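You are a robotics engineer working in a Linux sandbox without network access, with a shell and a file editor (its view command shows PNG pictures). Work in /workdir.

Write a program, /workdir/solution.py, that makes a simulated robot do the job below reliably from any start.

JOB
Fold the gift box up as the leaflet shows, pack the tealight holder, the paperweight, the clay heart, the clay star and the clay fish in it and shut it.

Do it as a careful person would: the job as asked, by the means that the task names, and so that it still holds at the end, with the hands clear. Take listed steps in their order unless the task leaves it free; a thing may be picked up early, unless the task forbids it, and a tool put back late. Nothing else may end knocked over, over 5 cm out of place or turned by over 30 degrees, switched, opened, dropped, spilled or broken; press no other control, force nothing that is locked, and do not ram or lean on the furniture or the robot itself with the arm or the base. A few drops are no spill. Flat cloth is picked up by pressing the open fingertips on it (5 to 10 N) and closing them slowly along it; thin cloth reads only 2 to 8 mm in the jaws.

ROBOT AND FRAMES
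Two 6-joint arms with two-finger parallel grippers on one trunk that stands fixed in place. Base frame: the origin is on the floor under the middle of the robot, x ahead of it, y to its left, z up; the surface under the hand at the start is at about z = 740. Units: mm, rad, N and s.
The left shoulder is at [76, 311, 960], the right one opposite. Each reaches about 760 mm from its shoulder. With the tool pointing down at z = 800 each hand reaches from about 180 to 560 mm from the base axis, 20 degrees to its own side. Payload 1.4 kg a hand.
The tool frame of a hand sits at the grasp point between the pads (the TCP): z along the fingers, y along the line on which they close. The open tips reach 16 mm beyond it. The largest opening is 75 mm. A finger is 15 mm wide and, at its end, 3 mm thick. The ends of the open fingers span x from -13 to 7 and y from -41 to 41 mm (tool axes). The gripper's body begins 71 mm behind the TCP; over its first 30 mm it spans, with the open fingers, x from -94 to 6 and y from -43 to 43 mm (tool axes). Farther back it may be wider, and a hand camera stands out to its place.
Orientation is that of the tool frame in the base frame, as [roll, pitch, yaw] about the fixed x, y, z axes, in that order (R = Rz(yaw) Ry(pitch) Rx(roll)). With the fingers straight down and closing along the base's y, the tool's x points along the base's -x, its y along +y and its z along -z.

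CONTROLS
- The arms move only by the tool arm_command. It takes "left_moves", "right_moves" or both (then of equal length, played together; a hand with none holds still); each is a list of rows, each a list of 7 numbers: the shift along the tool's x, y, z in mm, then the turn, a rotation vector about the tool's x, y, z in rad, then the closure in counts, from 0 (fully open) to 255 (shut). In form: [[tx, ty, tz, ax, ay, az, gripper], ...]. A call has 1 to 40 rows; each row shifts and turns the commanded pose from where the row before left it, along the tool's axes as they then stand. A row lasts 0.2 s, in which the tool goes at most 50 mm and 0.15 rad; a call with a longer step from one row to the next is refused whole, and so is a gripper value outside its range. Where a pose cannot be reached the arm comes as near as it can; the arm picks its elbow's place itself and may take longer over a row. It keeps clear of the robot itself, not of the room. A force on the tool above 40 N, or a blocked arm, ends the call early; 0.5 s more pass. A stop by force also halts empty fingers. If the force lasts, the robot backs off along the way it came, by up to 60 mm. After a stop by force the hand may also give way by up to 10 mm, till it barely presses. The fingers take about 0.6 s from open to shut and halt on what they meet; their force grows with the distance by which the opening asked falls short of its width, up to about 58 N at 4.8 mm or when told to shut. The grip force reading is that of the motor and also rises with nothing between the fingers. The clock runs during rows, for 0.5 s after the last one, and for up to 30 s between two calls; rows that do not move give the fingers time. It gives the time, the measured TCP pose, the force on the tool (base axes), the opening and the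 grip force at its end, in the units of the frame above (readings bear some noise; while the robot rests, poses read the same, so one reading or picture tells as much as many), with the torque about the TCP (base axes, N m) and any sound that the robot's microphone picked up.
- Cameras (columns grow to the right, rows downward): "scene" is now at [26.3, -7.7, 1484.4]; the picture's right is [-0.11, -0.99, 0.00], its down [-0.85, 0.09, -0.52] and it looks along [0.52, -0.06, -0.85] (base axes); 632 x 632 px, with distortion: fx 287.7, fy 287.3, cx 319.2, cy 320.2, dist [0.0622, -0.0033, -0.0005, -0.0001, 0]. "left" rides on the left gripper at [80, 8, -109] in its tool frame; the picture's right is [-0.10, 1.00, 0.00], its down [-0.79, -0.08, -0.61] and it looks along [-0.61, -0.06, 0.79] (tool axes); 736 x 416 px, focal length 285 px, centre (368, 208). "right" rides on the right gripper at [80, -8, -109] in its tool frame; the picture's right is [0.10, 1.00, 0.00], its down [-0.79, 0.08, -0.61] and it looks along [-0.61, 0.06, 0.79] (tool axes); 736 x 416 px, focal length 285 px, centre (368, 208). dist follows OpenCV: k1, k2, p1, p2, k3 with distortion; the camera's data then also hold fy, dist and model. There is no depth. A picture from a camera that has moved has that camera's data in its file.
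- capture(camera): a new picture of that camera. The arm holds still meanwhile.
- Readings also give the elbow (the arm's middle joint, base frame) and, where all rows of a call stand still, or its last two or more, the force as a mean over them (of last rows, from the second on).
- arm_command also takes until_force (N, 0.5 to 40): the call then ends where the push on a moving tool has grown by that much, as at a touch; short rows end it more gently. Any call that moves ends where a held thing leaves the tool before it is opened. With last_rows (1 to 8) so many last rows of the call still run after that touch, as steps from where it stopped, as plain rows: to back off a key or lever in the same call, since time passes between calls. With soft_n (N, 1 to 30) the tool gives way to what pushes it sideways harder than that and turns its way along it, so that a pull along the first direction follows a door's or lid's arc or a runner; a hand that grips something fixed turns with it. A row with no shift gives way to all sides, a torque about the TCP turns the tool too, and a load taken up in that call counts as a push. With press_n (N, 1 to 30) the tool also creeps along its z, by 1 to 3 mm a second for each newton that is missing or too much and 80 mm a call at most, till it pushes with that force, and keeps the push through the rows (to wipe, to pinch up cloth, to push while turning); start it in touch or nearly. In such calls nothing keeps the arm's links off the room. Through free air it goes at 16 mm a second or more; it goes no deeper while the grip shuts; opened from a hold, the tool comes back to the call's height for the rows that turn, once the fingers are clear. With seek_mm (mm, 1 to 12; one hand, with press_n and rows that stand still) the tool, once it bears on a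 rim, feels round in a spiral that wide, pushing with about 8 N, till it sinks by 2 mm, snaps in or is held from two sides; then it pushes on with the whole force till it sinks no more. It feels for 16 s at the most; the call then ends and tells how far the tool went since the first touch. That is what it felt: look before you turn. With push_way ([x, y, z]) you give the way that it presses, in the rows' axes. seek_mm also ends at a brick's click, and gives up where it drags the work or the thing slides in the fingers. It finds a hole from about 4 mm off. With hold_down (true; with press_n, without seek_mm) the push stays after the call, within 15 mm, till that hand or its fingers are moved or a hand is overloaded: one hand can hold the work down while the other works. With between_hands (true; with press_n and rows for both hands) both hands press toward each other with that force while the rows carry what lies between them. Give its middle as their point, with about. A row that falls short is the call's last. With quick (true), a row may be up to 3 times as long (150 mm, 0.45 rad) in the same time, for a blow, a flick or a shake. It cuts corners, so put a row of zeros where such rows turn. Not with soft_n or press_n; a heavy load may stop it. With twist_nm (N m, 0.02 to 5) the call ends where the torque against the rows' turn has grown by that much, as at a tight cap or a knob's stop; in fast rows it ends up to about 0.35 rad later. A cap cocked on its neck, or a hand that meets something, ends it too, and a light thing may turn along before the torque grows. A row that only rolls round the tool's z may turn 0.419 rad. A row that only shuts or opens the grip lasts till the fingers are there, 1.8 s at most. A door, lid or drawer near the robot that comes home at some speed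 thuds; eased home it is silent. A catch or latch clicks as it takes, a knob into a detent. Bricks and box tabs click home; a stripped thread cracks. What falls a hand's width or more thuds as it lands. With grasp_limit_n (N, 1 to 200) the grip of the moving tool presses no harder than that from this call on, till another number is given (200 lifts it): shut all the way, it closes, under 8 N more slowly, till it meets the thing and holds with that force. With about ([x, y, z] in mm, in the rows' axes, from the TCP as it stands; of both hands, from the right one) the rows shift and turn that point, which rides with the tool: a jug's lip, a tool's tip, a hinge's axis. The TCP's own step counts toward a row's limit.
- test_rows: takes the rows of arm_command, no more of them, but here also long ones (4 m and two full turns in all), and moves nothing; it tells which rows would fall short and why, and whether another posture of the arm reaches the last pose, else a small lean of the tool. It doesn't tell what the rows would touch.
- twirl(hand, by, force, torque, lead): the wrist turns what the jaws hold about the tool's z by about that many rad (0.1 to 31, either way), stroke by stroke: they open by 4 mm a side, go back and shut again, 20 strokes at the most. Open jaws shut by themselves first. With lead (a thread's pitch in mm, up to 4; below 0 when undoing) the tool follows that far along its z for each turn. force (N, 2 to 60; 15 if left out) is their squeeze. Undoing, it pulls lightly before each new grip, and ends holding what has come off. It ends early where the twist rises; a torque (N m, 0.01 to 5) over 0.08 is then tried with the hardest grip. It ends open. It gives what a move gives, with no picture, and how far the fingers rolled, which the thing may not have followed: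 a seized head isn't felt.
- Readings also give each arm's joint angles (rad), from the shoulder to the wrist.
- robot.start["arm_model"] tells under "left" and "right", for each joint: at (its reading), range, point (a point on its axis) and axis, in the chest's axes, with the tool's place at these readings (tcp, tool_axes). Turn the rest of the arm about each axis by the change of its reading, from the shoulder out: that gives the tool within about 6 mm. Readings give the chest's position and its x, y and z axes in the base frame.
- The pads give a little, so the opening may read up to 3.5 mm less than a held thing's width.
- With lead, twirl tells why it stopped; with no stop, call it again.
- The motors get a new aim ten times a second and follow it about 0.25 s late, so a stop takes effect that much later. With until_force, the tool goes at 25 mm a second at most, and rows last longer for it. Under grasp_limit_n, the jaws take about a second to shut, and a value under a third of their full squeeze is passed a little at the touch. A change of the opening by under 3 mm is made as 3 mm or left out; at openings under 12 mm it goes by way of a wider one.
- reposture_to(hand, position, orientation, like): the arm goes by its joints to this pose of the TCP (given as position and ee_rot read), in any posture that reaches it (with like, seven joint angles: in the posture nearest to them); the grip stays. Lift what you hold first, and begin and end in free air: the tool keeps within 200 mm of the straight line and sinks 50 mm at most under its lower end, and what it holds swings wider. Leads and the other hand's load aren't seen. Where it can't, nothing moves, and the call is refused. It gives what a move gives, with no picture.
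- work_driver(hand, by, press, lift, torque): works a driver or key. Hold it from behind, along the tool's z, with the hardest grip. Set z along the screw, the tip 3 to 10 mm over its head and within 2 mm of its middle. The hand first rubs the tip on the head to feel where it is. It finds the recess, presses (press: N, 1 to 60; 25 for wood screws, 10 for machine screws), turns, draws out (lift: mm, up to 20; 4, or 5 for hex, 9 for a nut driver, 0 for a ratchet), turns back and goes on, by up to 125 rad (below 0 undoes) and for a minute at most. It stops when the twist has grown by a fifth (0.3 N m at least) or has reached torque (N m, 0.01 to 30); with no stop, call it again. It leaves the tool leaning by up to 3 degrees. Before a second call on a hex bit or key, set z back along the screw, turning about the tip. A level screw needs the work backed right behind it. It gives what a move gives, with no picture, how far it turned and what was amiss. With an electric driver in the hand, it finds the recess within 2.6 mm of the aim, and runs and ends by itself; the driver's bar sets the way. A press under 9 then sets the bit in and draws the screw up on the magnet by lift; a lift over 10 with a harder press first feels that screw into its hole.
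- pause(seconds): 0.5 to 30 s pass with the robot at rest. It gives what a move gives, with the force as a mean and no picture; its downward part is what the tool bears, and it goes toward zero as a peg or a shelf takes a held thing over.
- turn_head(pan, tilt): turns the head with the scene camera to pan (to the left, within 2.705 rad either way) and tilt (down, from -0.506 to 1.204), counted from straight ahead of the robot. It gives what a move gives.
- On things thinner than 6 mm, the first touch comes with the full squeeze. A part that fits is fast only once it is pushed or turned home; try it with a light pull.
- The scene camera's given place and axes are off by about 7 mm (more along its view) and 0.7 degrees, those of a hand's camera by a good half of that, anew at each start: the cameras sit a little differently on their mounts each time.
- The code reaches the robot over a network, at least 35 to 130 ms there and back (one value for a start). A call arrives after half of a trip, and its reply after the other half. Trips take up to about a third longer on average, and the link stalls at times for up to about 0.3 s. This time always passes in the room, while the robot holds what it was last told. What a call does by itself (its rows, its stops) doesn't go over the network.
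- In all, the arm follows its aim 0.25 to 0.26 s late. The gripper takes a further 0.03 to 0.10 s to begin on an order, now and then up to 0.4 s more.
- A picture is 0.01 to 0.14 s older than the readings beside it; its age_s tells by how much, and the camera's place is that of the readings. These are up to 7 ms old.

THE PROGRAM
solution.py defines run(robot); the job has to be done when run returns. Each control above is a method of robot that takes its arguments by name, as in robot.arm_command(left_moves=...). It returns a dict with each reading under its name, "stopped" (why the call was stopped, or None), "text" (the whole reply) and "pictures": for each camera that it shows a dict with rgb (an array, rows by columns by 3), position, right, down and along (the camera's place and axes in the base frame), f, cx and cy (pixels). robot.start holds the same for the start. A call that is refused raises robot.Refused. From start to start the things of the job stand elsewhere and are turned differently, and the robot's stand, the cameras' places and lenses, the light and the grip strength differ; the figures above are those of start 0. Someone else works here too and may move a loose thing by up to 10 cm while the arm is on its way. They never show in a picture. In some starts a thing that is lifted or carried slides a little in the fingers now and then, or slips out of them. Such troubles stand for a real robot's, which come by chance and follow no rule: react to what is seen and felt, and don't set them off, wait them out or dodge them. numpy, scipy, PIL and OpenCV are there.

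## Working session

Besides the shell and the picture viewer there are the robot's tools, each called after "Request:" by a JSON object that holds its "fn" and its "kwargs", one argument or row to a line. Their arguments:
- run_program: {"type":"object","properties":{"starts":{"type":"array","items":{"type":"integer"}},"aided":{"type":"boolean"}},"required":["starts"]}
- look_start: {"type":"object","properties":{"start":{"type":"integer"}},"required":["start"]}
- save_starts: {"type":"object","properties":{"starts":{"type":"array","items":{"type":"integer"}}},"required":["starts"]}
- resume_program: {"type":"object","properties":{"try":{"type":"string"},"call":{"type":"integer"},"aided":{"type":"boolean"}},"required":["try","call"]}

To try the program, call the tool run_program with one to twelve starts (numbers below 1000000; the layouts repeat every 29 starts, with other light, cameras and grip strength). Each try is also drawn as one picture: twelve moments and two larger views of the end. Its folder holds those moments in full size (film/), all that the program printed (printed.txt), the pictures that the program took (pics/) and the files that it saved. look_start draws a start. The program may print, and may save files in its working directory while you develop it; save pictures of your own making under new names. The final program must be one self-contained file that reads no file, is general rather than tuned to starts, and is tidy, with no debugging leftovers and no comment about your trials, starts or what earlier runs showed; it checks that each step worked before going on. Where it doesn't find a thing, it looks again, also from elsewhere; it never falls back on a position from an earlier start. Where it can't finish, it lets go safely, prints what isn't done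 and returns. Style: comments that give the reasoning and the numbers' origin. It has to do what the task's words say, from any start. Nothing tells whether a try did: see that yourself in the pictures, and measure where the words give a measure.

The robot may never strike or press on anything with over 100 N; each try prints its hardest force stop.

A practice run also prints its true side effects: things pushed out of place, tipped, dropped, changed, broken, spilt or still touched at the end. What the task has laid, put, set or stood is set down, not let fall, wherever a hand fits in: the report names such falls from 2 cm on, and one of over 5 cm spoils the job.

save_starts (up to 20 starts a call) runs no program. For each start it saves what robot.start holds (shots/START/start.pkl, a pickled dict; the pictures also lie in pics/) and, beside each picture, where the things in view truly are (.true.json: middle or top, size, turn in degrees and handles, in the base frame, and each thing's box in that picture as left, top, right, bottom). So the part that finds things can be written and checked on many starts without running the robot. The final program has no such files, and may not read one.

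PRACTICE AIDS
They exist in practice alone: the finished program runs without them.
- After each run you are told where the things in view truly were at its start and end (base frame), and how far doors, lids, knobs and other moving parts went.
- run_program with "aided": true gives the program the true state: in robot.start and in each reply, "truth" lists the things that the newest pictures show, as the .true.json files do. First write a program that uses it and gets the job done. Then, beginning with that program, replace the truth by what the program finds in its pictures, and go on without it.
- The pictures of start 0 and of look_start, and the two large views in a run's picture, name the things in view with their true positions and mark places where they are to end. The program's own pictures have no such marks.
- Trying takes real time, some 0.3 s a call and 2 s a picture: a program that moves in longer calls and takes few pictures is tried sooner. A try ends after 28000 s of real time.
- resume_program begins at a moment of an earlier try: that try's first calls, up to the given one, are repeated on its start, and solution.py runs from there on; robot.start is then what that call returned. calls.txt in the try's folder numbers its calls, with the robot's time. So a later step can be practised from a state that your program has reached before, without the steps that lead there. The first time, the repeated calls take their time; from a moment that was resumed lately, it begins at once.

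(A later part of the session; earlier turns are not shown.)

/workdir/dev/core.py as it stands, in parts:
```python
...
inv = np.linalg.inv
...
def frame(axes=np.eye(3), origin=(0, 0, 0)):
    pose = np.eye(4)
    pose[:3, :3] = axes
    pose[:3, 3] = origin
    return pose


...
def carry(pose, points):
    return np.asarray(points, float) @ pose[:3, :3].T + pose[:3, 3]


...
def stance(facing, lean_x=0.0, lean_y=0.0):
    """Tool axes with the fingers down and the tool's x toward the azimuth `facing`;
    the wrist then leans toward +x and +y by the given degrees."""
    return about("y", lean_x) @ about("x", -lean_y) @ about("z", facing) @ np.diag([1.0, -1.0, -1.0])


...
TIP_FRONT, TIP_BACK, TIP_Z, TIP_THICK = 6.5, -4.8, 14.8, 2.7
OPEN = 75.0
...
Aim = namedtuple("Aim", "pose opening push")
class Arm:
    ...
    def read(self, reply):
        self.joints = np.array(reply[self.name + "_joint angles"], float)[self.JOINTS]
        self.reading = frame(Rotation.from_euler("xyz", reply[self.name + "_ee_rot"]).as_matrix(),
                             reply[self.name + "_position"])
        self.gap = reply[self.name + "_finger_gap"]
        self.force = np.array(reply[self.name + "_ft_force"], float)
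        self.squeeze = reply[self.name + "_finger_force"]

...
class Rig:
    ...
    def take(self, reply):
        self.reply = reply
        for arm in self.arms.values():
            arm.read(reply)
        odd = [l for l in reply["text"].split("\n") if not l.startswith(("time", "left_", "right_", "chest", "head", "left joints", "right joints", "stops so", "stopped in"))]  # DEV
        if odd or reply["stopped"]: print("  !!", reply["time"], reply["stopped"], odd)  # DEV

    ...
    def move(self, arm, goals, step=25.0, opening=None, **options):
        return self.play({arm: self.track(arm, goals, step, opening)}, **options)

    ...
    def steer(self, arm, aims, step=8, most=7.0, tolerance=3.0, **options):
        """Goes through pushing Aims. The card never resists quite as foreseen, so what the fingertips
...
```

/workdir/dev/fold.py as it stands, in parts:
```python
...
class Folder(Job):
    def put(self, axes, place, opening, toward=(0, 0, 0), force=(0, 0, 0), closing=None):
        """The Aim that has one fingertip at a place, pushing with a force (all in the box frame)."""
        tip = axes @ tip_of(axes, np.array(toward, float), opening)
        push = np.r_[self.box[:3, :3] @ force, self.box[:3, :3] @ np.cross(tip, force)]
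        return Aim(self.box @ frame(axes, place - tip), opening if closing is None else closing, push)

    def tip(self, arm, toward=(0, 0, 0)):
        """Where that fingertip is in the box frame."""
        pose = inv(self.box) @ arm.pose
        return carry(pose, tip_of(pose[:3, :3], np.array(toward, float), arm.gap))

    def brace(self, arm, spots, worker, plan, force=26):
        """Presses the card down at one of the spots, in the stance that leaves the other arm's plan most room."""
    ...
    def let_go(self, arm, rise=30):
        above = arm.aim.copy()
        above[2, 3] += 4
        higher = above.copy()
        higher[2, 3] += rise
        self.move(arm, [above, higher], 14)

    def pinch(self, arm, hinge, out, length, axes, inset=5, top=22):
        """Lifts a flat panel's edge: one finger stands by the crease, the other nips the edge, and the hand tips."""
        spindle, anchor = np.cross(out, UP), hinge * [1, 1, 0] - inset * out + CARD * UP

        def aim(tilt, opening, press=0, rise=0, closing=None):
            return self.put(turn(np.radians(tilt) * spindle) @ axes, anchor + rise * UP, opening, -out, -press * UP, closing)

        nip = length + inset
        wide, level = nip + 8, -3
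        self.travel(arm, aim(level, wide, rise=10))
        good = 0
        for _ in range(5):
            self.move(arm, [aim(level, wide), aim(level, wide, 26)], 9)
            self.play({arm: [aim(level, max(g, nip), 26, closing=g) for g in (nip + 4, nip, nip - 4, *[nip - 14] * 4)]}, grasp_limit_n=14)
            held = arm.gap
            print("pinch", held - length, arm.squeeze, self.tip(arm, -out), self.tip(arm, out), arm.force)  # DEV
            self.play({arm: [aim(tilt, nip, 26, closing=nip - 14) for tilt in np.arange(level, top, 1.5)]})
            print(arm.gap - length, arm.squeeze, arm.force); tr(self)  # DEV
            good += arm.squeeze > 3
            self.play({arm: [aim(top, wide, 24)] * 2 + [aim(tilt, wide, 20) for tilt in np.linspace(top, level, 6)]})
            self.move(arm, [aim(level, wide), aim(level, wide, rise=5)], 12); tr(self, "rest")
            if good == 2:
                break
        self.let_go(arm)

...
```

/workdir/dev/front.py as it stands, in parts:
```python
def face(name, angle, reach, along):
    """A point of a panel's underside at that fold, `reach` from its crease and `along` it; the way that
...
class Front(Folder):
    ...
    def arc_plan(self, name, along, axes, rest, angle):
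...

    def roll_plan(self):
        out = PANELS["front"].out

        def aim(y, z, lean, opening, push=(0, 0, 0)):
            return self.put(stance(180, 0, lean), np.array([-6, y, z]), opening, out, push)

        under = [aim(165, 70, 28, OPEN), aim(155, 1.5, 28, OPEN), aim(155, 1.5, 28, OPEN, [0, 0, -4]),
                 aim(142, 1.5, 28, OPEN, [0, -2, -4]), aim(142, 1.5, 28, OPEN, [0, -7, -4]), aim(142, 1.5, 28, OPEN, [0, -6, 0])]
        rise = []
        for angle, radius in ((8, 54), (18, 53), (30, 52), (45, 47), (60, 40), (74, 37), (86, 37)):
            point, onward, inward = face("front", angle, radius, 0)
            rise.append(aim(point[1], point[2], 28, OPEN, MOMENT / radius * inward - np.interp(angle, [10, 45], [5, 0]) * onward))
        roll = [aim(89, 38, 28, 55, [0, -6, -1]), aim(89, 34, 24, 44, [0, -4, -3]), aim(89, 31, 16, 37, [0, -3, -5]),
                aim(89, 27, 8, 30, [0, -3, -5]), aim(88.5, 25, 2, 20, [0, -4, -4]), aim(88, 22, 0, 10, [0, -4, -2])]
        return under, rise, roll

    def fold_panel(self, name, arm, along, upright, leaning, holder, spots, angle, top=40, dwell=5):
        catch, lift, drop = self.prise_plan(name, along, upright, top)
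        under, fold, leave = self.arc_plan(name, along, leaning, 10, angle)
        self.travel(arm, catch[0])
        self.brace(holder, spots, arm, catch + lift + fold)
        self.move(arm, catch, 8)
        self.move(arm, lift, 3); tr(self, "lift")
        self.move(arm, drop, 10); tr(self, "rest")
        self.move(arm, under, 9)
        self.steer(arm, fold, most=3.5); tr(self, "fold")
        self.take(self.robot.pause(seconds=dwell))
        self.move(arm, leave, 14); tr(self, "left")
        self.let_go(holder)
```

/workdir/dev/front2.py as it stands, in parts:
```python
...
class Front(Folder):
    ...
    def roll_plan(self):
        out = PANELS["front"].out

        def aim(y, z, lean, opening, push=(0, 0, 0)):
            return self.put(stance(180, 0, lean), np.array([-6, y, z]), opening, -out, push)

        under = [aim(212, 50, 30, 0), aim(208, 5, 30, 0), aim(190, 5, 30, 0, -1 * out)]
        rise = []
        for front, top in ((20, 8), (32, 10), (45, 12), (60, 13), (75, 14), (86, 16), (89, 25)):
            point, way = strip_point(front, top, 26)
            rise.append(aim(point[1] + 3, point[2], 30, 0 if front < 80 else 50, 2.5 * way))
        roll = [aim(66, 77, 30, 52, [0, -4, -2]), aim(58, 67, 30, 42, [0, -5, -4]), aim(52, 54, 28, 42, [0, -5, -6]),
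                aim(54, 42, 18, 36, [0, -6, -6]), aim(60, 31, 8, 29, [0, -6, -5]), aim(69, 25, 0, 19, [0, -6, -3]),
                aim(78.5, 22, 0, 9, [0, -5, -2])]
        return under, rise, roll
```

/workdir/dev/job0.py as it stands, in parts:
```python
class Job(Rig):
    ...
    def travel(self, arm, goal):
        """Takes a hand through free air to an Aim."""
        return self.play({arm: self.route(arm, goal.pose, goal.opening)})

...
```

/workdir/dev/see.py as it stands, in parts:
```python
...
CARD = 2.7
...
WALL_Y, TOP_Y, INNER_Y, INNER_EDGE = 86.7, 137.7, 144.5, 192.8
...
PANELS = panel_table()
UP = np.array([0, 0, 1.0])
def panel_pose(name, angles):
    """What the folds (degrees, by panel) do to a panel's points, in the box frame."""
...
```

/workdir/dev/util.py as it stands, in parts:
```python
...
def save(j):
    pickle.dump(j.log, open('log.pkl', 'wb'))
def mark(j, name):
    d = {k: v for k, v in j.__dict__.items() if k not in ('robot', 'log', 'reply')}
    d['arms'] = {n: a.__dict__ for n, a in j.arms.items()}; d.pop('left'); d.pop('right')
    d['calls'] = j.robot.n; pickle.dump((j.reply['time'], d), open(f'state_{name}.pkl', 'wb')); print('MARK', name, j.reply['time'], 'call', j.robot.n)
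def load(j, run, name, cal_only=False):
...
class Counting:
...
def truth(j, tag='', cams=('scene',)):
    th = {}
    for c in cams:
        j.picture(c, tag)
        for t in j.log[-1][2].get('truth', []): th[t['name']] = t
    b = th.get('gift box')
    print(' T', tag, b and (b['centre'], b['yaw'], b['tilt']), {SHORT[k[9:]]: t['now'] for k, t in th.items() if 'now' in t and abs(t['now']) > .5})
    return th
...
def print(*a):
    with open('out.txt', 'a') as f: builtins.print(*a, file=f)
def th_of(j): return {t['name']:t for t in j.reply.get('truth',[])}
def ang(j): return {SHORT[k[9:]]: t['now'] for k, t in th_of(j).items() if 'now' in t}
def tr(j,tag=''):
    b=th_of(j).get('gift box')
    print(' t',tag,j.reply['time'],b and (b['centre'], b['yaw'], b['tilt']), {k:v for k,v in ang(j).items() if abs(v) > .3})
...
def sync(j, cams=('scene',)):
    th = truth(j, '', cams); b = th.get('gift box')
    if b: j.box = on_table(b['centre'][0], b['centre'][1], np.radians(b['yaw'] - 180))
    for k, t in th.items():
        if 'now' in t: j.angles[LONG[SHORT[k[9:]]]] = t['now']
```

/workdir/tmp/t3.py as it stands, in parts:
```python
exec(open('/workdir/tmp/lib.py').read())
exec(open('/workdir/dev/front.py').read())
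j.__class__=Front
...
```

```bash
cd /workdir
python3 - <<'EOF'
s=open('/workdir/dev/fold.py').read()
s=s.replace("""            good += arm.squeeze > 3
""","""            good += 2 * (arm.squeeze > 3)
            self.take(self.robot.pause(seconds=4)); tr(self); print(arm.gap - length, arm.squeeze)
""")
open('/workdir/dev/fold.py','w').write(s)
EOF
cat > dev/e17.py <<'EOF'
def run(robot):
    j=Front(Counting(robot));L,R=j.left,j.right;load(j,'042','ears');j.loud=('fw','top','iw','ffe','nfe','ns','fs')
    P=PANELS['top'];out=P.out
    def s(tag,w=out): print(tag,j.tip(L,w),L.gap,L.squeeze,' '.join(f'{k}={ang(j).get(k)}' for k in j.loud),th_of(j).get('gift box',{}).get('centre'))
    j.pinch(L,P.hinge+[-46,0,0],P.out,58,stance(180,0,0),top=28);sync(j,('left',));mark(j,'pinch')
    assert j.angles['top']+j.angles['inner']>6
    under,rise,roll=j.roll_plan()
    j.travel(L,under[0]);j.brace(R,[(0,-45),(-30,-45)],L,under+rise+roll)
    j.move(L,under,12);s('under',-out);mark(j,'under')
    for a in rise: j.move(L,a,8);s(carry(inv(j.box)@a.pose,[0,-a.opening/2,TIP_Z]),-out)
    assert ang(j)['fw']>40
    truth(j,'rise',('left','right'));mark(j,'risen')
    for k,a in enumerate(roll):
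        j.move(L,a,5,grasp_limit_n=40);s(k,-out)
        if k in(2,4,6): truth(j,'roll%d'%k,('left','right'))
    mark(j,'rolled')
    j.move(L,[roll[-1]._replace(opening=0)]*5,5);s('shut',-out)
    j.move(L,[a._replace(opening=30,push=np.zeros(6))]*3,5);s('open',-out)
    j.let_go(L,60);sync(j,('left','right'))
    save(j)
EOF
sed -i 's/under = \[aim(212, 50, 30, 0), aim(208, 5, 30, 0), aim(190, 5, 30, 0, -1 \* out)\]/under = [aim(212, 50, 30, 0), aim(206, 1.5, 30, 0), aim(206, 1.5, 30, 0, -4 * UP), aim(190, 1.5, 30, 0, -3 * out - 4 * UP), aim(188, 1.5, 30, 0, -5 * out - 2 * UP)]/' dev/front2.py
dev/mk.sh core.py see.py job0.py fold.py front2.py util.py e17.py
```

```text
(no output)
```

Request:
{"fn": "resume_program", "kwargs": {
  "try": "runs/042_start18",
  "call": 136,
  "aided": true
}}

```text
start 18: the program ran to its end; ended at 464 s after 40 calls; force stops 0; side effects: gift is still touched; gift inner is still touched; picture: runs/044_start18/film.png
truly, at the start (base frame, mm): gift box middle [412.0, 99.0, 741.0], turned -178.0 degrees; tealight holder middle [312.0, -414.0, 749.0], turned 127.0 degrees; gift box inside top [412.0, 97.0, 743.0], turned -178.0 degrees; paperweight middle [535.0, -299.0, 749.0], turned -63.0 degrees; clay heart middle [388.0, 496.0, 748.0], turned 177.0 degrees; clay star middle [292.0, 346.0, 748.0], turned -171.0 degrees; clay fish middle [554.0, 331.0, 748.0], turned 111.0 degrees; gift box right lid wing middle [307.0, -127.0, 741.0], turned to 0.0 degrees (shut 90.0, open 0.0); gift box right back ear middle [294.0, -17.0, 741.0], turned to 0.0 degrees (shut 90.0, open 0.0); gift box lid middle [419.0, -121.0, 741.0], turned to 0.0 degrees (shut 90.0, open 0.0); gift box back wall middle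 [416.0, -14.0, 741.0], turned to -0.0 degrees (shut 90.0, open 0.0); gift box lid flap middle [422.0, -223.0, 741.0], turned to 0.0 degrees (shut 90.0, open 0.0); gift box right side middle [290.0, 95.0, 741.0], turned to 0.0 degrees (shut 90.0, open 0.0); gift box left lid wing middle [531.0, -120.0, 741.0], turned to 0.0 degrees (shut 90.0, open 0.0); gift box left back ear middle [538.0, -9.0, 741.0], turned to 0.0 degrees (shut 90.0, open 0.0); gift box left side middle [534.0, 102.0, 741.0], turned to 0.0 degrees (shut 90.0, open 0.0)
truly, at the end (base frame, mm): gift box middle [406.0, 99.0, 741.0], turned -177.0 degrees; gift box inside top [406.0, 97.0, 743.0], turned -177.0 degrees; clay star middle [292.0, 346.0, 748.0], turned -171.0 degrees; clay fish middle [554.0, 331.0, 748.0], turned 111.0 degrees; gift box inner wall middle [401.0, 197.0, 821.0], turned to -1.9 degrees (shut 90.0, open 0.0); gift box wall top middle [401.0, 202.0, 793.0], turned to 30.1 degrees (shut 90.0, open 0.0); gift box back wall middle [412.0, -13.0, 741.0], turned to 0.1 degrees (shut 90.0, open 0.0); gift box front wall middle [401.0, 194.0, 766.0], turned to 70.5 degrees (shut 90.0, open 0.0); gift box right side middle [306.0, 94.0, 767.0], turned to 82.0 degrees (shut 90.0, open 0.0); gift box right back ear middle [310.0, -18.0, 766.0], turned to -2.5 degrees (shut 90.0, open 0.0); gift box right front ear middle [331.0, 181.0, 771.0], turned to 85.7 degrees (shut 90.0, open 0.0); gift box left front ear middle [472.0, 187.0, 770.0], turned to 86.3 degrees (shut 90.0, open 0.0); gift box left side middle [505.0, 104.0, 767.0], turned to 83.8 degrees (shut 90.0, open 0.0); gift box left back ear middle [517.0, -7.0, 766.0], turned to -12.8 degrees (shut 90.0, open 0.0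); gift box lid middle [417.0, -120.0, 742.0], turned to -0.1 degrees (shut 90.0, open 0.0); gift box right lid wing middle [305.0, -129.0, 742.0], turned to 0.1 degrees (shut 90.0, open 0.0)
truly, parts that move: gift box right lid wing turns from 90 (shut) to 0 (open) degrees: 0 at the start, 0 to 0.1 on the way, 0.1 at the end; gift box right back ear turns from 90 (shut) to 0 (open) degrees: 0 at the start, -2.5 to 0 on the way, -2.5 at the end; gift box lid turns from 90 (shut) to 0 (open) degrees: 0 at the start, -0.1 to 0 on the way, -0.1 at the end; gift box back wall turns from 90 (shut) to 0 (open) degrees: -0 at the start, -0 to 0.1 on the way, 0.1 at the end; gift box lid flap turns from 90 (shut) to 0 (open) degrees: 0 at the start, 0 to 0 on the way, 0 at the end; gift box right side turns from 90 (shut) to 0 (open) degrees: 0 at the start, 0 to 84 on the way, 82 at the end; gift box left lid wing turns from 90 (shut) to 0 (open) degrees: 0 at the start, 0 to 0 on the way, 0 at the end; gift box left back ear turns from 90 (shut) to 0 (open) degrees: 0 at the start, -12.9 to 0 on the way, -12.8 at the end
```

```bash
cd /workdir && dev/o | cut -c1-200
```

```text
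13:29
pinch 9.299999999999997 11.5 [-45.3 134.9  -0.1] [-45.3 202.1  -2.4] [ 1.5 -0.1 22.7]
0.29999999999999716 7.1 [-1.4  2.7 18.3]
 t  415.1 ([406.0, 102.0, 742.0], -177.0, 0) {'iw': 15.9, 'top': 18.5, 'nfe': 88.4, 'ffe': 85.5, 'ns': 84.0, 'fs': 85.5, 'nbe': -2.5, 'fbe': -12.8}
 t  419.8 ([406.0, 102.0, 742.0], -177.0, 0) {'iw': 17.0, 'top': 15.6, 'nfe': 85.9, 'ffe': 85.4, 'ns': 83.5, 'fs': 85.5, 'nbe': -2.5, 'fbe': -12.8}
-3.3999999999999986 12.3
 t rest 423.8 ([406.0, 100.0, 742.0], -177.0, 0) {'iw': 3.0, 'top': 3.4, 'nfe': 85.1, 'ffe': 85.4, 'ns': 83.3, 'fs': 85.5, 'nbe': -2.5, 'fbe': -12.8}
 T  ([406.0, 100.0, 742.0], -177.0, 0) {'iw': 3.0, 'top': 3.4, 'nfe': 85.1, 'ffe': 85.4, 'ns': 83.3, 'fs': 85.5, 'nbe': -2.5}
MARK pinch 425.2 call 145
brace 38 (-30, -45) (60, -15, 33, array([ 46.,  97.,  63., 171.,  44.]))
under [ -4.  197.2   1. ] 0.0 18.1 fw=-0.0 top=3.5 iw=3.1 ffe=85.4 nfe=85.1 ns=83.3 fs=85.5 [406.0, 100.0, 741.0]
MARK under 440.0 call 149
[ -5.2 165.5  36.2] [ -3.5 186.2  33.4] 0.0 18.2 fw=5.4 top=17.3 iw=15.8 ffe=85.4 nfe=85.1 ns=83.3 fs=85.5 [406.0, 100.0, 741.0]
[ -5.1 155.1  52.6] [ -3.4 166.7  52.2] 0.0 18.7 fw=7.3 top=39.3 iw=19.6 ffe=85.4 nfe=85.1 ns=83.3 fs=85.5 [406.0, 100.0, 741.0]
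[ -5.2 140.   66.9] [ -4.1 143.3  64.1] 0.0 18.1 fw=15.5 top=57.1 iw=19.0 ffe=85.4 nfe=85.1 ns=83.3 fs=85.5 [406.0, 100.0, 741.0]
[ -5.2 120.3  77.9] [ -3.9 123.2  74.3] 0.0 18.2 fw=28.9 top=62.7 iw=18.1 ffe=85.4 nfe=85.1 ns=83.3 fs=85.5 [406.0, 99.0, 741.0]
[-5.1 98.5 83. ] [ -3.6 100.1  79.7] 0.0 18.0 fw=45.6 top=65.0 iw=16.5 ffe=85.4 nfe=85.1 ns=83.3 fs=85.5 [406.0, 99.0, 741.0]
[-5.1 80.8 82.5] [-3.9 80.9 83.3] 50.1 1.2 fw=44.5 top=49.3 iw=10.5 ffe=85.4 nfe=85.0 ns=83.3 fs=85.5 [406.0, 99.0, 741.0]
[-5.1 69.1 76.6] [-3.8 78.4 73.6] 50.2 1.6 fw=50.5 top=42.9 iw=8.2 ffe=85.4 nfe=85.0 ns=83.3 fs=85.5 [406.0, 99.0, 741.0]
 T rise ([406.0, 99.0, 741.0], -177.0, 0) {'iw': 8.2, 'top': 42.8, 'fw': 50.6, 'nfe': 85.0, 'ffe': 85.4, 'ns': 83.3, 'nbe': -2.5, 'fs': 85.5, 'fbe': -12.8}
MARK risen 448.6 call 158
0 [-3.7 72.9 74.7] 50.2 1.4 fw=56.9 top=40.5 iw=7.3 ffe=85.4 nfe=85.0 ns=83.3 fs=85.5 [406.0, 99.0, 741.0]
1 [-2.1 65.1 75.4] 42.3 0.4 fw=72.5 top=41.7 iw=4.1 ffe=87.1 nfe=86.4 ns=82.9 fs=85.1 [406.0, 99.0, 741.0]
2 [-2.5 49.3 77. ] 42.4 1.1 fw=91.3 top=26.5 iw=0.4 ffe=102.0 nfe=97.8 ns=82.6 fs=84.8 [406.0, 99.0, 741.0]
 T roll2 ([406.0, 99.0, 741.0], -177.0, 0) {'top': 26.5, 'fw': 91.3, 'nfe': 97.8, 'ns': 82.6, 'ffe': 102.0, 'nbe': -2.5, 'fs': 84.8, 'fbe': -12.8}
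3 [-3.7 46.2 70.6] 38.1 10.0 fw=92.1 top=40.2 iw=-7.6 ffe=114.8 nfe=105.8 ns=82.4 fs=84.4 [406.0, 99.0, 741.0]
4 [-4.3 46.6 65.9] 32.4 24.9 fw=92.2 top=44.4 iw=-7.2 ffe=114.8 nfe=107.3 ns=82.4 fs=84.0 [406.0, 99.0, 741.0]
 T roll4 ([406.0, 99.0, 741.0], -177.0, 0) {'iw': -7.2, 'top': 44.4, 'fw': 92.2, 'nfe': 107.3, 'ns': 82.4, 'ffe': 114.8, 'nbe': -2.5, 'fs': 84.0, 'fbe': -12.8}
5 [-4.9 48.7 63.9] 27.1 38.6 fw=92.2 top=45.8 iw=-6.4 ffe=113.9 nfe=106.8 ns=82.4 fs=84.0 [406.0, 99.0, 741.0]
6 [-4.3 57.  68.2] 19.3 27.7 fw=91.5 top=40.7 iw=-10.1 ffe=103.9 nfe=100.0 ns=82.4 fs=84.1 [406.0, 99.0, 741.0]
 T roll6 ([406.0, 99.0, 741.0], -177.0, 0) {'iw': -10.1, 'top': 40.7, 'fw': 91.5, 'ns': 82.4, 'nfe': 99.9, 'nbe': -2.5, 'ffe': 103.7, 'fs': 84.1, 'fbe': -12.8}
MARK rolled 458.5 call 171
shut [-3.5 82.8 68. ] 2.2 50.3 fw=92.0 top=15.3 iw=-15.8 ffe=109.8 nfe=104.5 ns=82.2 fs=83.8 [406.0, 99.0, 741.0]
open [-3.1 76.6 32.3] 30.4 0.8 fw=71.7 top=28.8 iw=-3.1 ffe=86.6 nfe=86.0 ns=82.1 fs=83.8 [406.0, 99.0, 741.0]
 T  ([406.0, 99.0, 741.0], -177.0, 0) {'iw': -1.9, 'top': 30.1, 'fw': 70.5, 'ns': 82.0, 'nbe': -2.5, 'nfe': 85.7, 'ffe': 86.3, 'fs': 83.8, 'fbe': -12.8}
```

```bash
cd /workdir
cat > dev/e17.py <<'EOF'
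def run(robot):
    j=Front(Counting(robot));L,R=j.left,j.right;load(j,'044','under');j.loud=('fw','top','iw')
    def s(tag): print(tag,j.tip(L,(0,1,0)),L.gap,L.squeeze,' '.join(f'{k}={ang(j).get(k)}' for k in j.loud),th_of(j).get('gift box',{}).get('centre'))
    under,fold,back=j.arc_plan('inner',-5,stance(180,0,28),7,155)
    j.steer(L,fold,most=3.5);truth(j,'folded',('left',));j.take(j.robot.pause(seconds=4))
    j.move(L,back,14);sync(j,('left',));assert j.angles['top']>20
    under,rise,roll=j.roll_plan()
    j.travel(L,under[0]);mark(j,'creased');j.loud+=('ffe','nfe','fs','ns')
    j.move(L,under,10);s('under')
    j.steer(L,rise,most=3.5);truth(j,'risen',('left','right'));mark(j,'risen')
    j.steer(L,roll,5,most=3.5,grasp_limit_n=40);truth(j,'rolled',('left','right'));mark(j,'rolled')
    j.move(L,[Aim(L.aim,0,L.push)]*5,5);s('shut')
    j.move(L,[Aim(L.aim,30,np.zeros(6))]*3,5);s('open')
    j.let_go(L,60);sync(j,('left','right'))
    save(j)
EOF
dev/mk.sh core.py see.py job0.py fold.py front.py util.py e17.py
```

```text
(no output)
```

Request:
{"fn": "resume_program", "kwargs": {
  "try": "runs/044_start18",
  "call": 149,
  "aided": true
}}

```text
start 18: the program ran to its end; ended at 490 s after 46 calls; force stops 0; side effects: gift is still touched; picture: runs/045_start18/film.png
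truly, at the start (base frame, mm): gift box middle [412.0, 99.0, 741.0], turned -178.0 degrees; tealight holder middle [312.0, -414.0, 749.0], turned 127.0 degrees; gift box inside top [412.0, 97.0, 743.0], turned -178.0 degrees; paperweight middle [535.0, -299.0, 749.0], turned -63.0 degrees; clay heart middle [388.0, 496.0, 748.0], turned 177.0 degrees; clay star middle [292.0, 346.0, 748.0], turned -171.0 degrees; clay fish middle [554.0, 331.0, 748.0], turned 111.0 degrees; gift box right lid wing middle [307.0, -127.0, 741.0], turned to 0.0 degrees (shut 90.0, open 0.0); gift box right back ear middle [294.0, -17.0, 741.0], turned to 0.0 degrees (shut 90.0, open 0.0); gift box lid middle [419.0, -121.0, 741.0], turned to 0.0 degrees (shut 90.0, open 0.0); gift box back wall middle [416.0, -14.0, 741.0], turned to -0.0 degrees (shut 90.0, open 0.0); gift box lid flap middle [422.0, -223.0, 741.0], turned to 0.0 degrees (shut 90.0, open 0.0); gift box right side middle [290.0, 95.0, 741.0], turned to 0.0 degrees (shut 90.0, open 0.0); gift box left lid wing middle [531.0, -120.0, 741.0], turned to 0.0 degrees (shut 90.0, open 0.0); gift box left back ear middle [538.0, -9.0, 741.0], turned to 0.0 degrees (shut 90.0, open 0.0); gift box left side middle [534.0, 102.0, 741.0], turned to 0.0 degrees (shut 90.0, open 0.0)
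truly, at the end (base frame, mm): gift box middle [407.0, 95.0, 741.0], turned -178.0 degrees; gift box inside top [407.0, 93.0, 743.0], turned -178.0 degrees; clay star middle [292.0, 346.0, 748.0], turned -171.0 degrees; clay fish middle [554.0, 331.0, 748.0], turned 111.0 degrees; gift box inner wall middle [404.0, 188.0, 801.0], turned to 12.3 degrees (shut 90.0, open 0.0); gift box wall top middle [404.0, 210.0, 785.0], turned to 80.3 degrees (shut 90.0, open 0.0); gift box back wall middle [411.0, -17.0, 742.0], turned to 0.2 degrees (shut 90.0, open 0.0); gift box front wall middle [404.0, 197.0, 762.0], turned to 52.3 degrees (shut 90.0, open 0.0); gift box right side middle [308.0, 92.0, 767.0], turned to 83.3 degrees (shut 90.0, open 0.0); gift box right front ear middle [334.0, 178.0, 770.0], turned to 85.1 degrees (shut 90.0, open 0.0); gift box right back ear middle [310.0, -20.0, 767.0], turned to -2.5 degrees (shut 90.0, open 0.0); gift box left front ear middle [473.0, 183.0, 768.0], turned to 85.6 degrees (shut 90.0, open 0.0); gift box left side middle [505.0, 98.0, 767.0], turned to 87.7 degrees (shut 90.0, open 0.0); gift box left back ear middle [515.0, -13.0, 767.0], turned to -12.8 degrees (shut 90.0, open 0.0); gift box lid middle [415.0, -124.0, 742.0], turned to -0.2 degrees (shut 90.0, open 0.0); gift box right lid wing middle [303.0, -131.0, 742.0], turned to 0.1 degrees (shut 90.0, open 0.0)
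truly, parts that move: gift box right lid wing turns from 90 (shut) to 0 (open) degrees: 0 at the start, 0 to 0.1 on the way, 0.1 at the end; gift box right back ear turns from 90 (shut) to 0 (open) degrees: 0 at the start, -2.5 to 0 on the way, -2.5 at the end; gift box lid turns from 90 (shut) to 0 (open) degrees: 0 at the start, -0.2 to 0 on the way, -0.2 at the end; gift box back wall turns from 90 (shut) to 0 (open) degrees: -0 at the start, -0 to 0.2 on the way, 0.2 at the end; gift box lid flap turns from 90 (shut) to 0 (open) degrees: 0 at the start, 0 to 0 on the way, 0 at the end; gift box right side turns from 90 (shut) to 0 (open) degrees: 0 at the start, 0 to 90.9 on the way, 83.3 at the end; gift box left lid wing turns from 90 (shut) to 0 (open) degrees: 0 at the start, 0 to 0 on the way, 0 at the end; gift box left back ear turns from 90 (shut) to 0 (open) degrees: 0 at the start, -12.9 to 0 on the way, -12.8 at the end
```

```bash
cd /workdir && dev/o | cut -c1-200
```

```text
13:33
   s [ -4.1 191.7   9.2] miss [-2.  -3.3 -3.7] F [-0.  -5.2  2.5] 0.0 18.4 fw=0.4 top=9.9 iw=9.0 
   s [ -4.2 185.3  20. ] miss [-2.1 -8.2  0.3] F [ 0.  -4.9  0.9] 0.0 18.5 fw=2.5 top=11.4 iw=10.4 
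   s [ -4.2 185.3  20. ] miss [-2.2 -7.2  0.1] F [-0.  -6.2  0.4] 0.0 18.1 fw=2.5 top=11.7 iw=10.6 
   s [ -4.2 185.3  20. ] miss [-2.1 -7.  -0.5] F [-0.  -7.   0.2] 0.0 18.1 fw=2.3 top=12.3 iw=11.3 
   s [ -4.1 175.1  28.1] miss [ -3.1 -10.4  -1.6] F [-0.  -6.2  0.6] 0.0 17.3 fw=2.1 top=18.6 iw=17.4 
   s [ -4.1 162.7  35. ] miss [-2.7  7.3 -8.8] F [-0.  -6.5  0. ] 0.0 18.3 fw=6.1 top=41.9 iw=29.6 
   s [ -4.1 151.   40. ] miss [-1.5  9.9 -3.4] F [-0.2 -7.5 -1.8] 0.0 18.3 fw=8.5 top=60.9 iw=29.1 
   s [ -4.2 140.4  41.4] miss [-1.1  6.8  0.1] F [-0.4 -6.  -3.3] 0.0 18.7 fw=8.2 top=75.1 iw=28.6 
   s [ -4.2 140.4  41.4] miss [-0.9  5.3  0.7] F [-0.6 -4.7 -2.7] 0.0 18.2 fw=7.1 top=75.6 iw=27.1 
   s [ -4.2 129.8  40. ] miss [-1.3 -2.3  3. ] F [-0.8 -3.4 -3.5] 0.0 18.3 fw=3.9 top=83.4 iw=27.1 
   s [ -4.1 119.9  35.8] miss [-1.  -4.1  3.4] F [-1.  -2.8 -4.2] 0.0 18.6 fw=3.1 top=99.2 iw=26.7 
   s [ -4.1 111.5  29.2] miss [-1.1 -5.8  4.4] F [-1.2 -2.3 -4.7] 0.0 18.4 fw=0.9 top=117.2 iw=26.0 
   s [ -4.1 111.5  29.2] miss [-0.6 -4.   4.2] F [-1.3 -2.9 -3.9] 0.0 18.0 fw=1.4 top=119.8 iw=25.2 
   s [ -4.1 105.2  20.5] miss [-0.7 -6.5  1.8] F [-1.5 -2.  -3.8] 0.0 18.7 fw=0.8 top=130.9 iw=24.8 
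   s [ -4.1 105.2  20.5] miss [-0.2 -5.6  2.1] F [-1.5 -3.  -3.9] 0.0 18.0 fw=0.5 top=132.8 iw=23.9 
   s [ -4.1 105.2  20.5] miss [ 2.5 -1.2  1. ] F [-1.5 -3.9 -3.7] 0.0 18.5 fw=0.7 top=136.3 iw=21.8 
 T folded ([406.0, 99.0, 741.0], -177.0, 0) {'iw': 21.8, 'fw': 0.7, 'top': 136.3, 'nfe': 92.0, 'ffe': 92.1, 'ns': 83.0, 'nbe': -2.5, 'fs': 85.4, 'fbe': -12.8}
 T  ([406.0, 98.0, 741.0], -177.0, 0) {'iw': 12.8, 'top': 79.5, 'ns': 82.7, 'nbe': -2.5, 'nfe': 85.1, 'ffe': 85.6, 'fs': 85.4, 'fbe': -12.8}
MARK creased 463.9 call 170
under [ -5.3 142.5   1.6] 75.0 2.4 fw=0.0 top=79.5 iw=12.8 ffe=85.6 nfe=85.1 fs=85.4 ns=82.7 [406.0, 98.0, 741.0]
   s [ -5.1 107.3  25.1] miss [-0.4 -1.2 -0.8] F [-0.  -5.4  2.8] 75.0 1.8 fw=7.0 top=79.5 iw=12.8 ffe=85.6 nfe=85.1 fs=85.4 ns=82.7 
   s [ -5.1 104.4  34. ] miss [-0.4 -3.5  4.7] F [ 0.  -5.1  1.9] 75.0 1.9 fw=10.9 top=79.5 iw=12.8 ffe=85.6 nfe=85.1 fs=85.4 ns=82.7 
   s [-5.1 99.3 43.8] miss [-0.2 -4.6  3.3] F [-0.1 -4.2  2.8] 75.0 2.1 fw=24.1 top=79.5 iw=12.8 ffe=85.6 nfe=85.1 fs=85.4 ns=82.7 
   s [-5.1 87.8 51.2] miss [-0.6 -4.4 -4.3] F [-0.2 -3.9  4.1] 75.0 2.1 fw=46.1 top=79.5 iw=12.8 ffe=85.6 nfe=85.1 fs=85.4 ns=82.7 
   s [-5.1 87.8 51.2] miss [-0.4 -4.  -4. ] F [-0.1 -5.1  2.6] 75.0 2.2 fw=46.2 top=79.5 iw=12.8 ffe=85.6 nfe=85.1 fs=85.4 ns=82.7 
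   s [-5.1 74.8 52.9] miss [ -1.  -10.   -5.3] F [ 0.1 -7.2  0.8] 75.0 1.7 fw=52.9 top=79.5 iw=12.8 ffe=85.5 nfe=85.1 fs=85.4 ns=82.7 
   s [-5.1 65.1 54.1] miss [ -0.1   8.8 -15.9] F [ 0.2 -7.8 -0.6] 74.8 1.5 fw=91.1 top=69.0 iw=11.9 ffe=102.8 nfe=107.6 fs=85.6 ns=83.9 
   s [-5.1 57.5 55.8] miss [ -0.    1.7 -13.8] F [ 0.3 -6.7 -2.7] 74.8 0.6 fw=91.1 top=69.0 iw=11.9 ffe=102.8 nfe=107.6 fs=85.6 ns=83.9 
 T risen ([406.0, 97.0, 741.0], -177.0, 0) {'iw': 11.9, 'top': 69.0, 'fw': 91.1, 'nfe': 107.6, 'ns': 83.9, 'nbe': -2.5, 'ffe': 102.8, 'fs': 85.6, 'fbe': -12.8}
MARK risen 475.2 call 181
   s [-5.1 64.7 50.9] miss [ -1.5   2.5 -14.2] F [-0. -6. -1.] 55.6 1.0 fw=91.6 top=68.9 iw=11.9 ffe=114.1 nfe=108.3 fs=85.3 ns=84.1 
   s [-5.1 64.7 50.9] miss [ -1.5   2.5 -14. ] F [ 0.3 -6.8 -4.4] 55.6 0.9 fw=91.6 top=68.9 iw=11.9 ffe=114.1 nfe=108.3 fs=85.3 ns=84.1 
   s [-5.1 68.9 42.9] miss [ -1.8   2.2 -16.9] F [ 0.3 -4.8 -6.4] 43.5 0.1 fw=91.7 top=68.9 iw=11.9 ffe=115.6 nfe=108.3 fs=85.3 ns=84.2 
   s [-5.1 71.2 36.1] miss [ -1.9   2.2 -19.1] F [ 0.3 -3.9 -8.4] 36.4 0.0 fw=91.6 top=68.9 iw=11.9 ffe=112.7 nfe=108.0 fs=85.3 ns=84.2 
   s [-5.1 74.1 29.1] miss [ -1.9   3.2 -22.7] F [ 0.3 -3.8 -8.4] 30.4 0.4 fw=91.5 top=69.1 iw=15.4 ffe=111.7 nfe=108.1 fs=85.3 ns=84.8 
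   s [-5.1 78.5 25.3] miss [ -1.9   4.8 -24.9] F [ 0.3 -4.6 -7.4] 23.6 14.5 fw=91.2 top=72.9 iw=19.7 ffe=109.4 nfe=108.9 fs=87.3 ns=87.2 
   s [-5.1 83.  22. ] miss [ -2.4   5.  -28.7] F [ 0.3 -4.3 -5.5] 10.9 3.8 fw=91.2 top=80.9 iw=10.5 ffe=109.5 nfe=109.4 fs=88.4 ns=88.4 
 T rolled ([407.0, 95.0, 741.0], -178.0, 0) {'top': 81.0, 'iw': 10.5, 'fw': 91.2, 'nfe': 109.4, 'ffe': 109.5, 'ns': 88.4, 'nbe': -2.5, 'fs': 88.4, 'fbe': -12.8}
MARK rolled 483.7 call 190
shut [-3.2 78.1 50.7] 0.0 21.0 fw=91.2 top=86.1 iw=5.3 ffe=108.2 nfe=108.2 fs=89.3 ns=89.3 [407.0, 95.0, 741.0]
open [-3.2 87.3 50.5] 29.8 0.2 fw=84.3 top=95.8 iw=5.7 ffe=91.0 nfe=90.8 fs=91.0 ns=90.9 [407.0, 95.0, 741.0]
 T  ([407.0, 95.0, 741.0], -178.0, 0) {'iw': 12.3, 'top': 80.3, 'fw': 52.3, 'ns': 83.3, 'nfe': 85.1, 'nbe': -2.5, 'ffe': 85.6, 'fs': 87.7, 'fbe': -12.8}
```

```bash
cd /workdir
python3 - <<'EOF'
s=open('/workdir/dev/front.py').read()
a=s.index('    def roll_plan');b=s.index('    def fold_panel')
s=s[:a]+'''    def hoist_plan(self):
        """Aims that take the standing inner wall flat between the jaws and hoist the front wall by it."""
        def aim(front, slope, opening, rise=0, push=(0, 0, 0)):
            pose = panel_pose("inner", {"front": front, "top": slope - front - 10, "inner": 10})
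            axes = stance(180, 0, 90 - slope)
            tip = carry(pose, [-6, INNER_EDGE - 24, CARD / 2]) + rise * UP
            return Aim(self.box @ frame(axes, tip - axes @ [1, 0, TIP_Z]), opening, np.r_[self.box[:3, :3] @ push, 0, 0, 0])

        take = [aim(0, 90, 60, 40), aim(0, 90, 60), aim(0, 90, 30)] + [aim(0, 90, 0)] * 4
        hoist = [aim(a, 90 + .45 * a, 0, 0, 3.5 * face("front", a, 0, 0)[2]) for a in np.linspace(8, 58, 6)]
        return take, hoist, [aim(32, 116, 0), aim(32, 116, 40), aim(32, 116, 40), aim(32, 116, 40, 40)]

    def roll_plan(self):
        out = PANELS["front"].out

        def aim(y, z, lean, opening, push=(0, 0, 0), press=0):
            axes = stance(180, 0, lean)
            aim = self.put(axes, np.array([-6, y, z]), opening, out, push)
            return aim._replace(push=aim.push + self.put(axes, 0, opening, -out, -press * UP).push)

        finger = np.array([0, np.sin(np.radians(28)), np.cos(np.radians(28))])
        rise = []
        for angle in (30, 45, 62, 76, 88):
            point, onward, inward = face("front", angle, 51 if angle < 62 else 35, 0)
            point = point - (angle < 62) * 16 * finger
            rise.append(aim(point[1], point[2], 28, OPEN, np.interp(angle, [30, 55], [60, 170]) / (51 if angle < 62 else 35) * inward))
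        under = [aim(165, 70, 28, OPEN), aim(145, 12, 28, OPEN)]
        roll = [aim(89.5, 36, lean, opening, [0, -push, 0], press) for lean, opening, push, press in (
            (28, 53, 4, 0), (21, 48, 2, 4), (11, 43, 1, 5.5), (2, 38, 1.5, 5), (0, 28, 3, 3), (0, 19, 4, 1), (0, 10, 4, 0))]
        return under, rise, roll

'''+s[b:]
open('/workdir/dev/front.py','w').write(s)
EOF
cat > dev/e17.py <<'EOF'
def run(robot):
    j=Front(Counting(robot));L,R=j.left,j.right;load(j,'045','creased');j.loud=('fw','top','iw')
    def s(tag): print(tag,j.tip(L,(0,1,0)),L.gap,L.squeeze,' '.join(f'{k}={ang(j).get(k)}' for k in j.loud),th_of(j).get('gift box',{}).get('centre'))
    take,hoist,drop=j.hoist_plan()
    j.travel(L,take[0]);j.move(L,take[1:],12,grasp_limit_n=30);s('take')
    j.move(L,hoist,8);s('hoist');j.take(j.robot.pause(seconds=5));j.move(L,drop,12);s('drop')
    under,rise,roll=j.roll_plan()
    j.loud+=('ffe','nfe','fs','ns')
    j.move(L,under,14);s('under');mark(j,'under')
    j.steer(L,rise,most=2.5);truth(j,'risen',('left','right'));mark(j,'risen')
    j.steer(L,roll,5,most=2.5,grasp_limit_n=40);truth(j,'rolled',('left','right'));mark(j,'rolled')
    j.move(L,[Aim(L.aim,0,L.push)]*5,5);s('shut')
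    j.move(L,[Aim(L.aim,30,np.zeros(6))]*3,5);s('open')
    j.let_go(L,60);sync(j,('left','right'))
    save(j)
EOF
dev/mk.sh core.py see.py job0.py fold.py front.py util.py e17.py
```

```text
(no output)
```

Request:
{"fn": "resume_program", "kwargs": {
  "try": "runs/045_start18",
  "call": 170,
  "aided": true
}}

```text
start 18: the program ran to its end; ended at 506 s after 29 calls; force stops 0; side effects: gift is still touched; gift front is still touched; gift roll is still touched; gift inner is still touched; picture: runs/046_start18/film.png
truly, at the start (base frame, mm): gift box middle [412.0, 99.0, 741.0], turned -178.0 degrees; tealight holder middle [312.0, -414.0, 749.0], turned 127.0 degrees; gift box inside top [412.0, 97.0, 743.0], turned -178.0 degrees; paperweight middle [535.0, -299.0, 749.0], turned -63.0 degrees; clay heart middle [388.0, 496.0, 748.0], turned 177.0 degrees; clay star middle [292.0, 346.0, 748.0], turned -171.0 degrees; clay fish middle [554.0, 331.0, 748.0], turned 111.0 degrees; gift box right lid wing middle [307.0, -127.0, 741.0], turned to 0.0 degrees (shut 90.0, open 0.0); gift box right back ear middle [294.0, -17.0, 741.0], turned to 0.0 degrees (shut 90.0, open 0.0); gift box lid middle [419.0, -121.0, 741.0], turned to 0.0 degrees (shut 90.0, open 0.0); gift box back wall middle [416.0, -14.0, 741.0], turned to -0.0 degrees (shut 90.0, open 0.0); gift box lid flap middle [422.0, -223.0, 741.0], turned to 0.0 degrees (shut 90.0, open 0.0); gift box right side middle [290.0, 95.0, 741.0], turned to 0.0 degrees (shut 90.0, open 0.0); gift box left lid wing middle [531.0, -120.0, 741.0], turned to 0.0 degrees (shut 90.0, open 0.0); gift box left back ear middle [538.0, -9.0, 741.0], turned to 0.0 degrees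 (shut 90.0, open 0.0); gift box left side middle [534.0, 102.0, 741.0], turned to 0.0 degrees (shut 90.0, open 0.0)
truly, at the end (base frame, mm): gift box middle [410.0, 100.0, 764.0], turned -177.0 degrees; gift box inside top [410.0, 98.0, 765.0], turned -177.0 degrees; clay star middle [292.0, 346.0, 748.0], turned -171.0 degrees; clay fish middle [554.0, 331.0, 748.0], turned 111.0 degrees; gift box inner wall middle [407.0, 166.0, 828.0], turned to 121.1 degrees (shut 90.0, open 0.0); gift box wall top middle [406.0, 188.0, 836.0], turned to -1.2 degrees (shut 90.0, open 0.0); gift box front wall middle [406.0, 186.0, 807.0], turned to 74.9 degrees (shut 90.0, open 0.0); gift box right front ear middle [339.0, 173.0, 806.0], turned to 88.8 degrees (shut 90.0, open 0.0); gift box back wall middle [416.0, -11.0, 745.0], turned to 6.0 degrees (shut 90.0, open 0.0); gift box right side middle [314.0, 90.0, 790.0], turned to 90.2 degrees (shut 90.0, open 0.0); gift box right back ear middle [316.0, -20.0, 767.0], turned to -7.2 degrees (shut 90.0, open 0.0); gift box left side middle [507.0, 100.0, 790.0], turned to 90.5 degrees (shut 90.0, open 0.0); gift box left back ear middle [516.0, -9.0, 767.0], turned to -8.4 degrees (shut 90.0, open 0.0); gift box lid middle [422.0, -117.0, 742.0], turned to 5.1 degrees (shut 90.0, open 0.0); gift box right lid wing middle [310.0, -126.0, 742.0], turned to 0.1 degrees (shut 90.0, open 0.0); gift box left lid wing middle [533.0, -115.0, 742.0], turned to 0.1 degrees (shut 90.0, open 0.0)
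truly, parts that move: gift box right lid wing turns from 90 (shut) to 0 (open) degrees: 0 at the start, 0 to 0.1 on the way, 0.1 at the end; gift box right back ear turns from 90 (shut) to 0 (open) degrees: 0 at the start, -7.2 to 0 on the way, -7.2 at the end; gift box lid turns from 90 (shut) to 0 (open) degrees: 0 at the start, -0.1 to 5.1 on the way, 5.1 at the end; gift box back wall turns from 90 (shut) to 0 (open) degrees: -0 at the start, -0 to 6 on the way, 6 at the end; gift box lid flap turns from 90 (shut) to 0 (open) degrees: 0 at the start, 0 to 0 on the way, 0 at the end; gift box right side turns from 90 (shut) to 0 (open) degrees: 0 at the start, 0 to 90.2 on the way, 90.2 at the end; gift box left lid wing turns from 90 (shut) to 0 (open) degrees: 0 at the start, 0 to 0.1 on the way, 0.1 at the end; gift box left back ear turns from 90 (shut) to 0 (open) degrees: 0 at the start, -12.8 to 0 on the way, -8.4 at the end
```

```bash
cd /workdir && dev/o | cut -c1-200
```

```text
13:37
take [ -4.6 144.   31.6] 2.2 31.0 fw=-0.0 top=82.2 iw=9.0 [406.0, 98.0, 741.0]
hoist [ -5.  104.8  74. ] 2.2 30.9 fw=58.1 top=52.8 iw=5.8 [406.0, 98.0, 742.0]
drop [ -6.4 137.9 103.2] 40.4 0.0 fw=31.3 top=67.2 iw=9.2 [406.0, 98.0, 741.0]
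under [ -2.9 145.3  15.8] 75.0 0.1 fw=31.3 top=67.2 iw=9.2 ffe=85.5 nfe=85.1 fs=85.4 ns=82.7 [406.0, 98.0, 741.0]
MARK under 485.5 call 176
   s [-5.1 90.9 29.2] miss [-2.2 -3.6 -2.4] F [ 0.  -0.6  1. ] 75.0 0.0 fw=32.7 top=67.2 iw=9.2 ffe=85.5 nfe=85.1 fs=85.4 ns=82.7 
   s [-5.1 83.1 39.9] miss [-1.3  0.6 -0.1] F [-0.1 -2.6  0.8] 75.0 0.2 fw=49.1 top=67.2 iw=9.2 ffe=85.5 nfe=85.1 fs=85.4 ns=82.6 
   s [-5.1 71.2 49.2] miss [-1.   3.   1.1] F [-0.2 -5.   1.4] 75.0 0.2 fw=71.0 top=67.2 iw=9.2 ffe=86.9 nfe=86.0 fs=85.1 ns=82.4 
   s [-5.1 63.4 52.6] miss [-1.  -0.5  3.4] F [-0.3 -4.8  0.9] 75.0 0.0 fw=79.1 top=67.2 iw=9.2 ffe=88.0 nfe=87.5 fs=85.0 ns=82.2 
   s [-5.1 56.2 53.9] miss [-0.7 -3.   3.9] F [-0.6 -4.7  0.8] 75.0 0.4 fw=87.5 top=67.0 iw=9.2 ffe=92.7 nfe=98.3 fs=85.2 ns=83.1 
 T risen ([406.0, 98.0, 741.0], -177.0, 0) {'iw': 9.2, 'top': 67.0, 'fw': 87.6, 'nfe': 98.3, 'ffe': 92.7, 'ns': 83.1, 'nbe': -2.4, 'fs': 85.2, 'fbe': -12.8}
MARK risen 490.5 call 183
   s [-5.1 66.1 48.4] miss [-2.  -7.3  6.7] F [ 0. -4.  0.] 56.1 18.9 fw=70.3 top=81.3 iw=21.8 ffe=87.4 nfe=87.4 fs=86.9 ns=86.9 
   s [-5.1 66.1 48.4] miss [-2.2 -7.2  6. ] F [-0.4 -4.7  1.2] 56.1 18.5 fw=70.1 top=81.6 iw=21.7 ffe=87.4 nfe=87.4 fs=87.0 ns=87.0 
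   s [-5.1 66.1 48.4] miss [-2.2 -6.9  6. ] F [-0.6 -5.3  2. ] 56.1 18.5 fw=70.0 top=81.7 iw=21.6 ffe=87.4 nfe=87.4 fs=87.0 ns=87.0 
   s [-5.1 67.1 44.6] miss [-2.2 -6.7  6.2] F [-0.6 -3.3 -2. ] 53.9 29.2 fw=69.7 top=82.8 iw=27.7 ffe=89.0 nfe=89.2 fs=89.3 ns=89.3 
   s [-5.1 68.4 40.1] miss [-1.9 -6.1  5.8] F [-0.7 -2.2 -3.4] 49.6 30.4 fw=73.9 top=47.4 iw=73.8 ffe=88.5 nfe=88.5 fs=89.4 ns=89.4 
   s [-5.1 70.5 36.7] miss [-1.5 -3.1  5.5] F [-0.7 -2.6 -2.8] 44.2 36.3 fw=80.8 top=5.9 iw=119.2 ffe=89.0 nfe=89.0 fs=89.5 ns=89.5 
   s [-5.1 75.5 36. ] miss [-1.9  2.3  4.6] F [-0.6 -3.8 -0.7] 44.1 36.1 fw=81.6 top=5.1 iw=119.9 ffe=89.0 nfe=89.0 fs=89.2 ns=89.2 
   s [-5.1 80.  36. ] miss [-2.1  6.6  3.7] F [-0.6 -4.3  1.4] 43.9 35.6 fw=81.6 top=4.7 iw=120.1 ffe=89.0 nfe=89.0 fs=89.1 ns=89.1 
   s [-5.1 84.5 36. ] miss [-2.5  9.7  3.6] F [-0.5 -3.6  2.4] 43.9 36.2 fw=81.4 top=4.0 iw=120.2 ffe=89.0 nfe=89.0 fs=89.1 ns=89.1 
 T rolled ([407.0, 95.0, 741.0], -178.0, 0) {'iw': 120.2, 'top': 4.0, 'fw': 81.4, 'nfe': 89.0, 'ffe': 89.0, 'ns': 89.1, 'nbe': -2.4, 'fs': 89.1, 'fbe': -12.8}
MARK rolled 500.8 call 194
shut [-3.8 96.2 31.4] 43.9 35.7 fw=81.4 top=3.9 iw=120.4 ffe=89.0 nfe=89.0 fs=89.1 ns=89.1 [407.0, 95.0, 741.0]
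open [-3.6 99.3 31.5] 43.9 35.6 fw=81.3 top=3.8 iw=120.5 ffe=89.0 nfe=89.0 fs=89.1 ns=89.1 [407.0, 95.0, 741.0]
 T  ([410.0, 100.0, 764.0], -177.0, 11) {'iw': 121.1, 'top': -1.2, 'fw': 74.9, 'nfe': 88.8, 'bw': 6.0, 'ffe': 88.9, 'ns': 90.2, 'nbe': -7.2, 'fs': 90.5, 'fbe': -8.4, 'lid': 5.1}
```

```bash
cd /workdir
python3 - <<'EOF'
s=open('/workdir/dev/front.py').read()
s=s.replace("aim(a, 90 + .45 * a, 0, 0, 3.5 * face(\"front\", a, 0, 0)[2]) for a in np.linspace(8, 58, 6)]","aim(a, 90 + .6 * a, 0, 0, 3.5 * face(\"front\", a, 0, 0)[2]) for a in np.linspace(8, 46, 5)]")
s=s.replace("[aim(32, 116, 0), aim(32, 116, 40), aim(32, 116, 40), aim(32, 116, 40, 40)]","[aim(25, 115, 0), aim(25, 115, 40), aim(25, 115, 40), aim(25, 115, 40, 40)]")
s=s.replace("aim(145, 12, 28, OPEN)]","aim(148, 7, 28, OPEN)]")
s=s.replace("(28, 53, 4, 0), (21, 48, 2, 4)","(40, OPEN, 4, 0), (40, 48, 4, 0), (30, 48, 3.5, 1), (21, 48, 2, 4)")
open('/workdir/dev/front.py','w').write(s)
s=open('/workdir/dev/e17.py').read()
s=s.replace("Aim(L.aim,30,np.zeros(6))]*3","Aim(L.aim,55,np.zeros(6))]*3")
open('/workdir/dev/e17.py','w').write(s)
EOF
dev/mk.sh core.py see.py job0.py fold.py front.py util.py e17.py
```

```text
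(no output)
```

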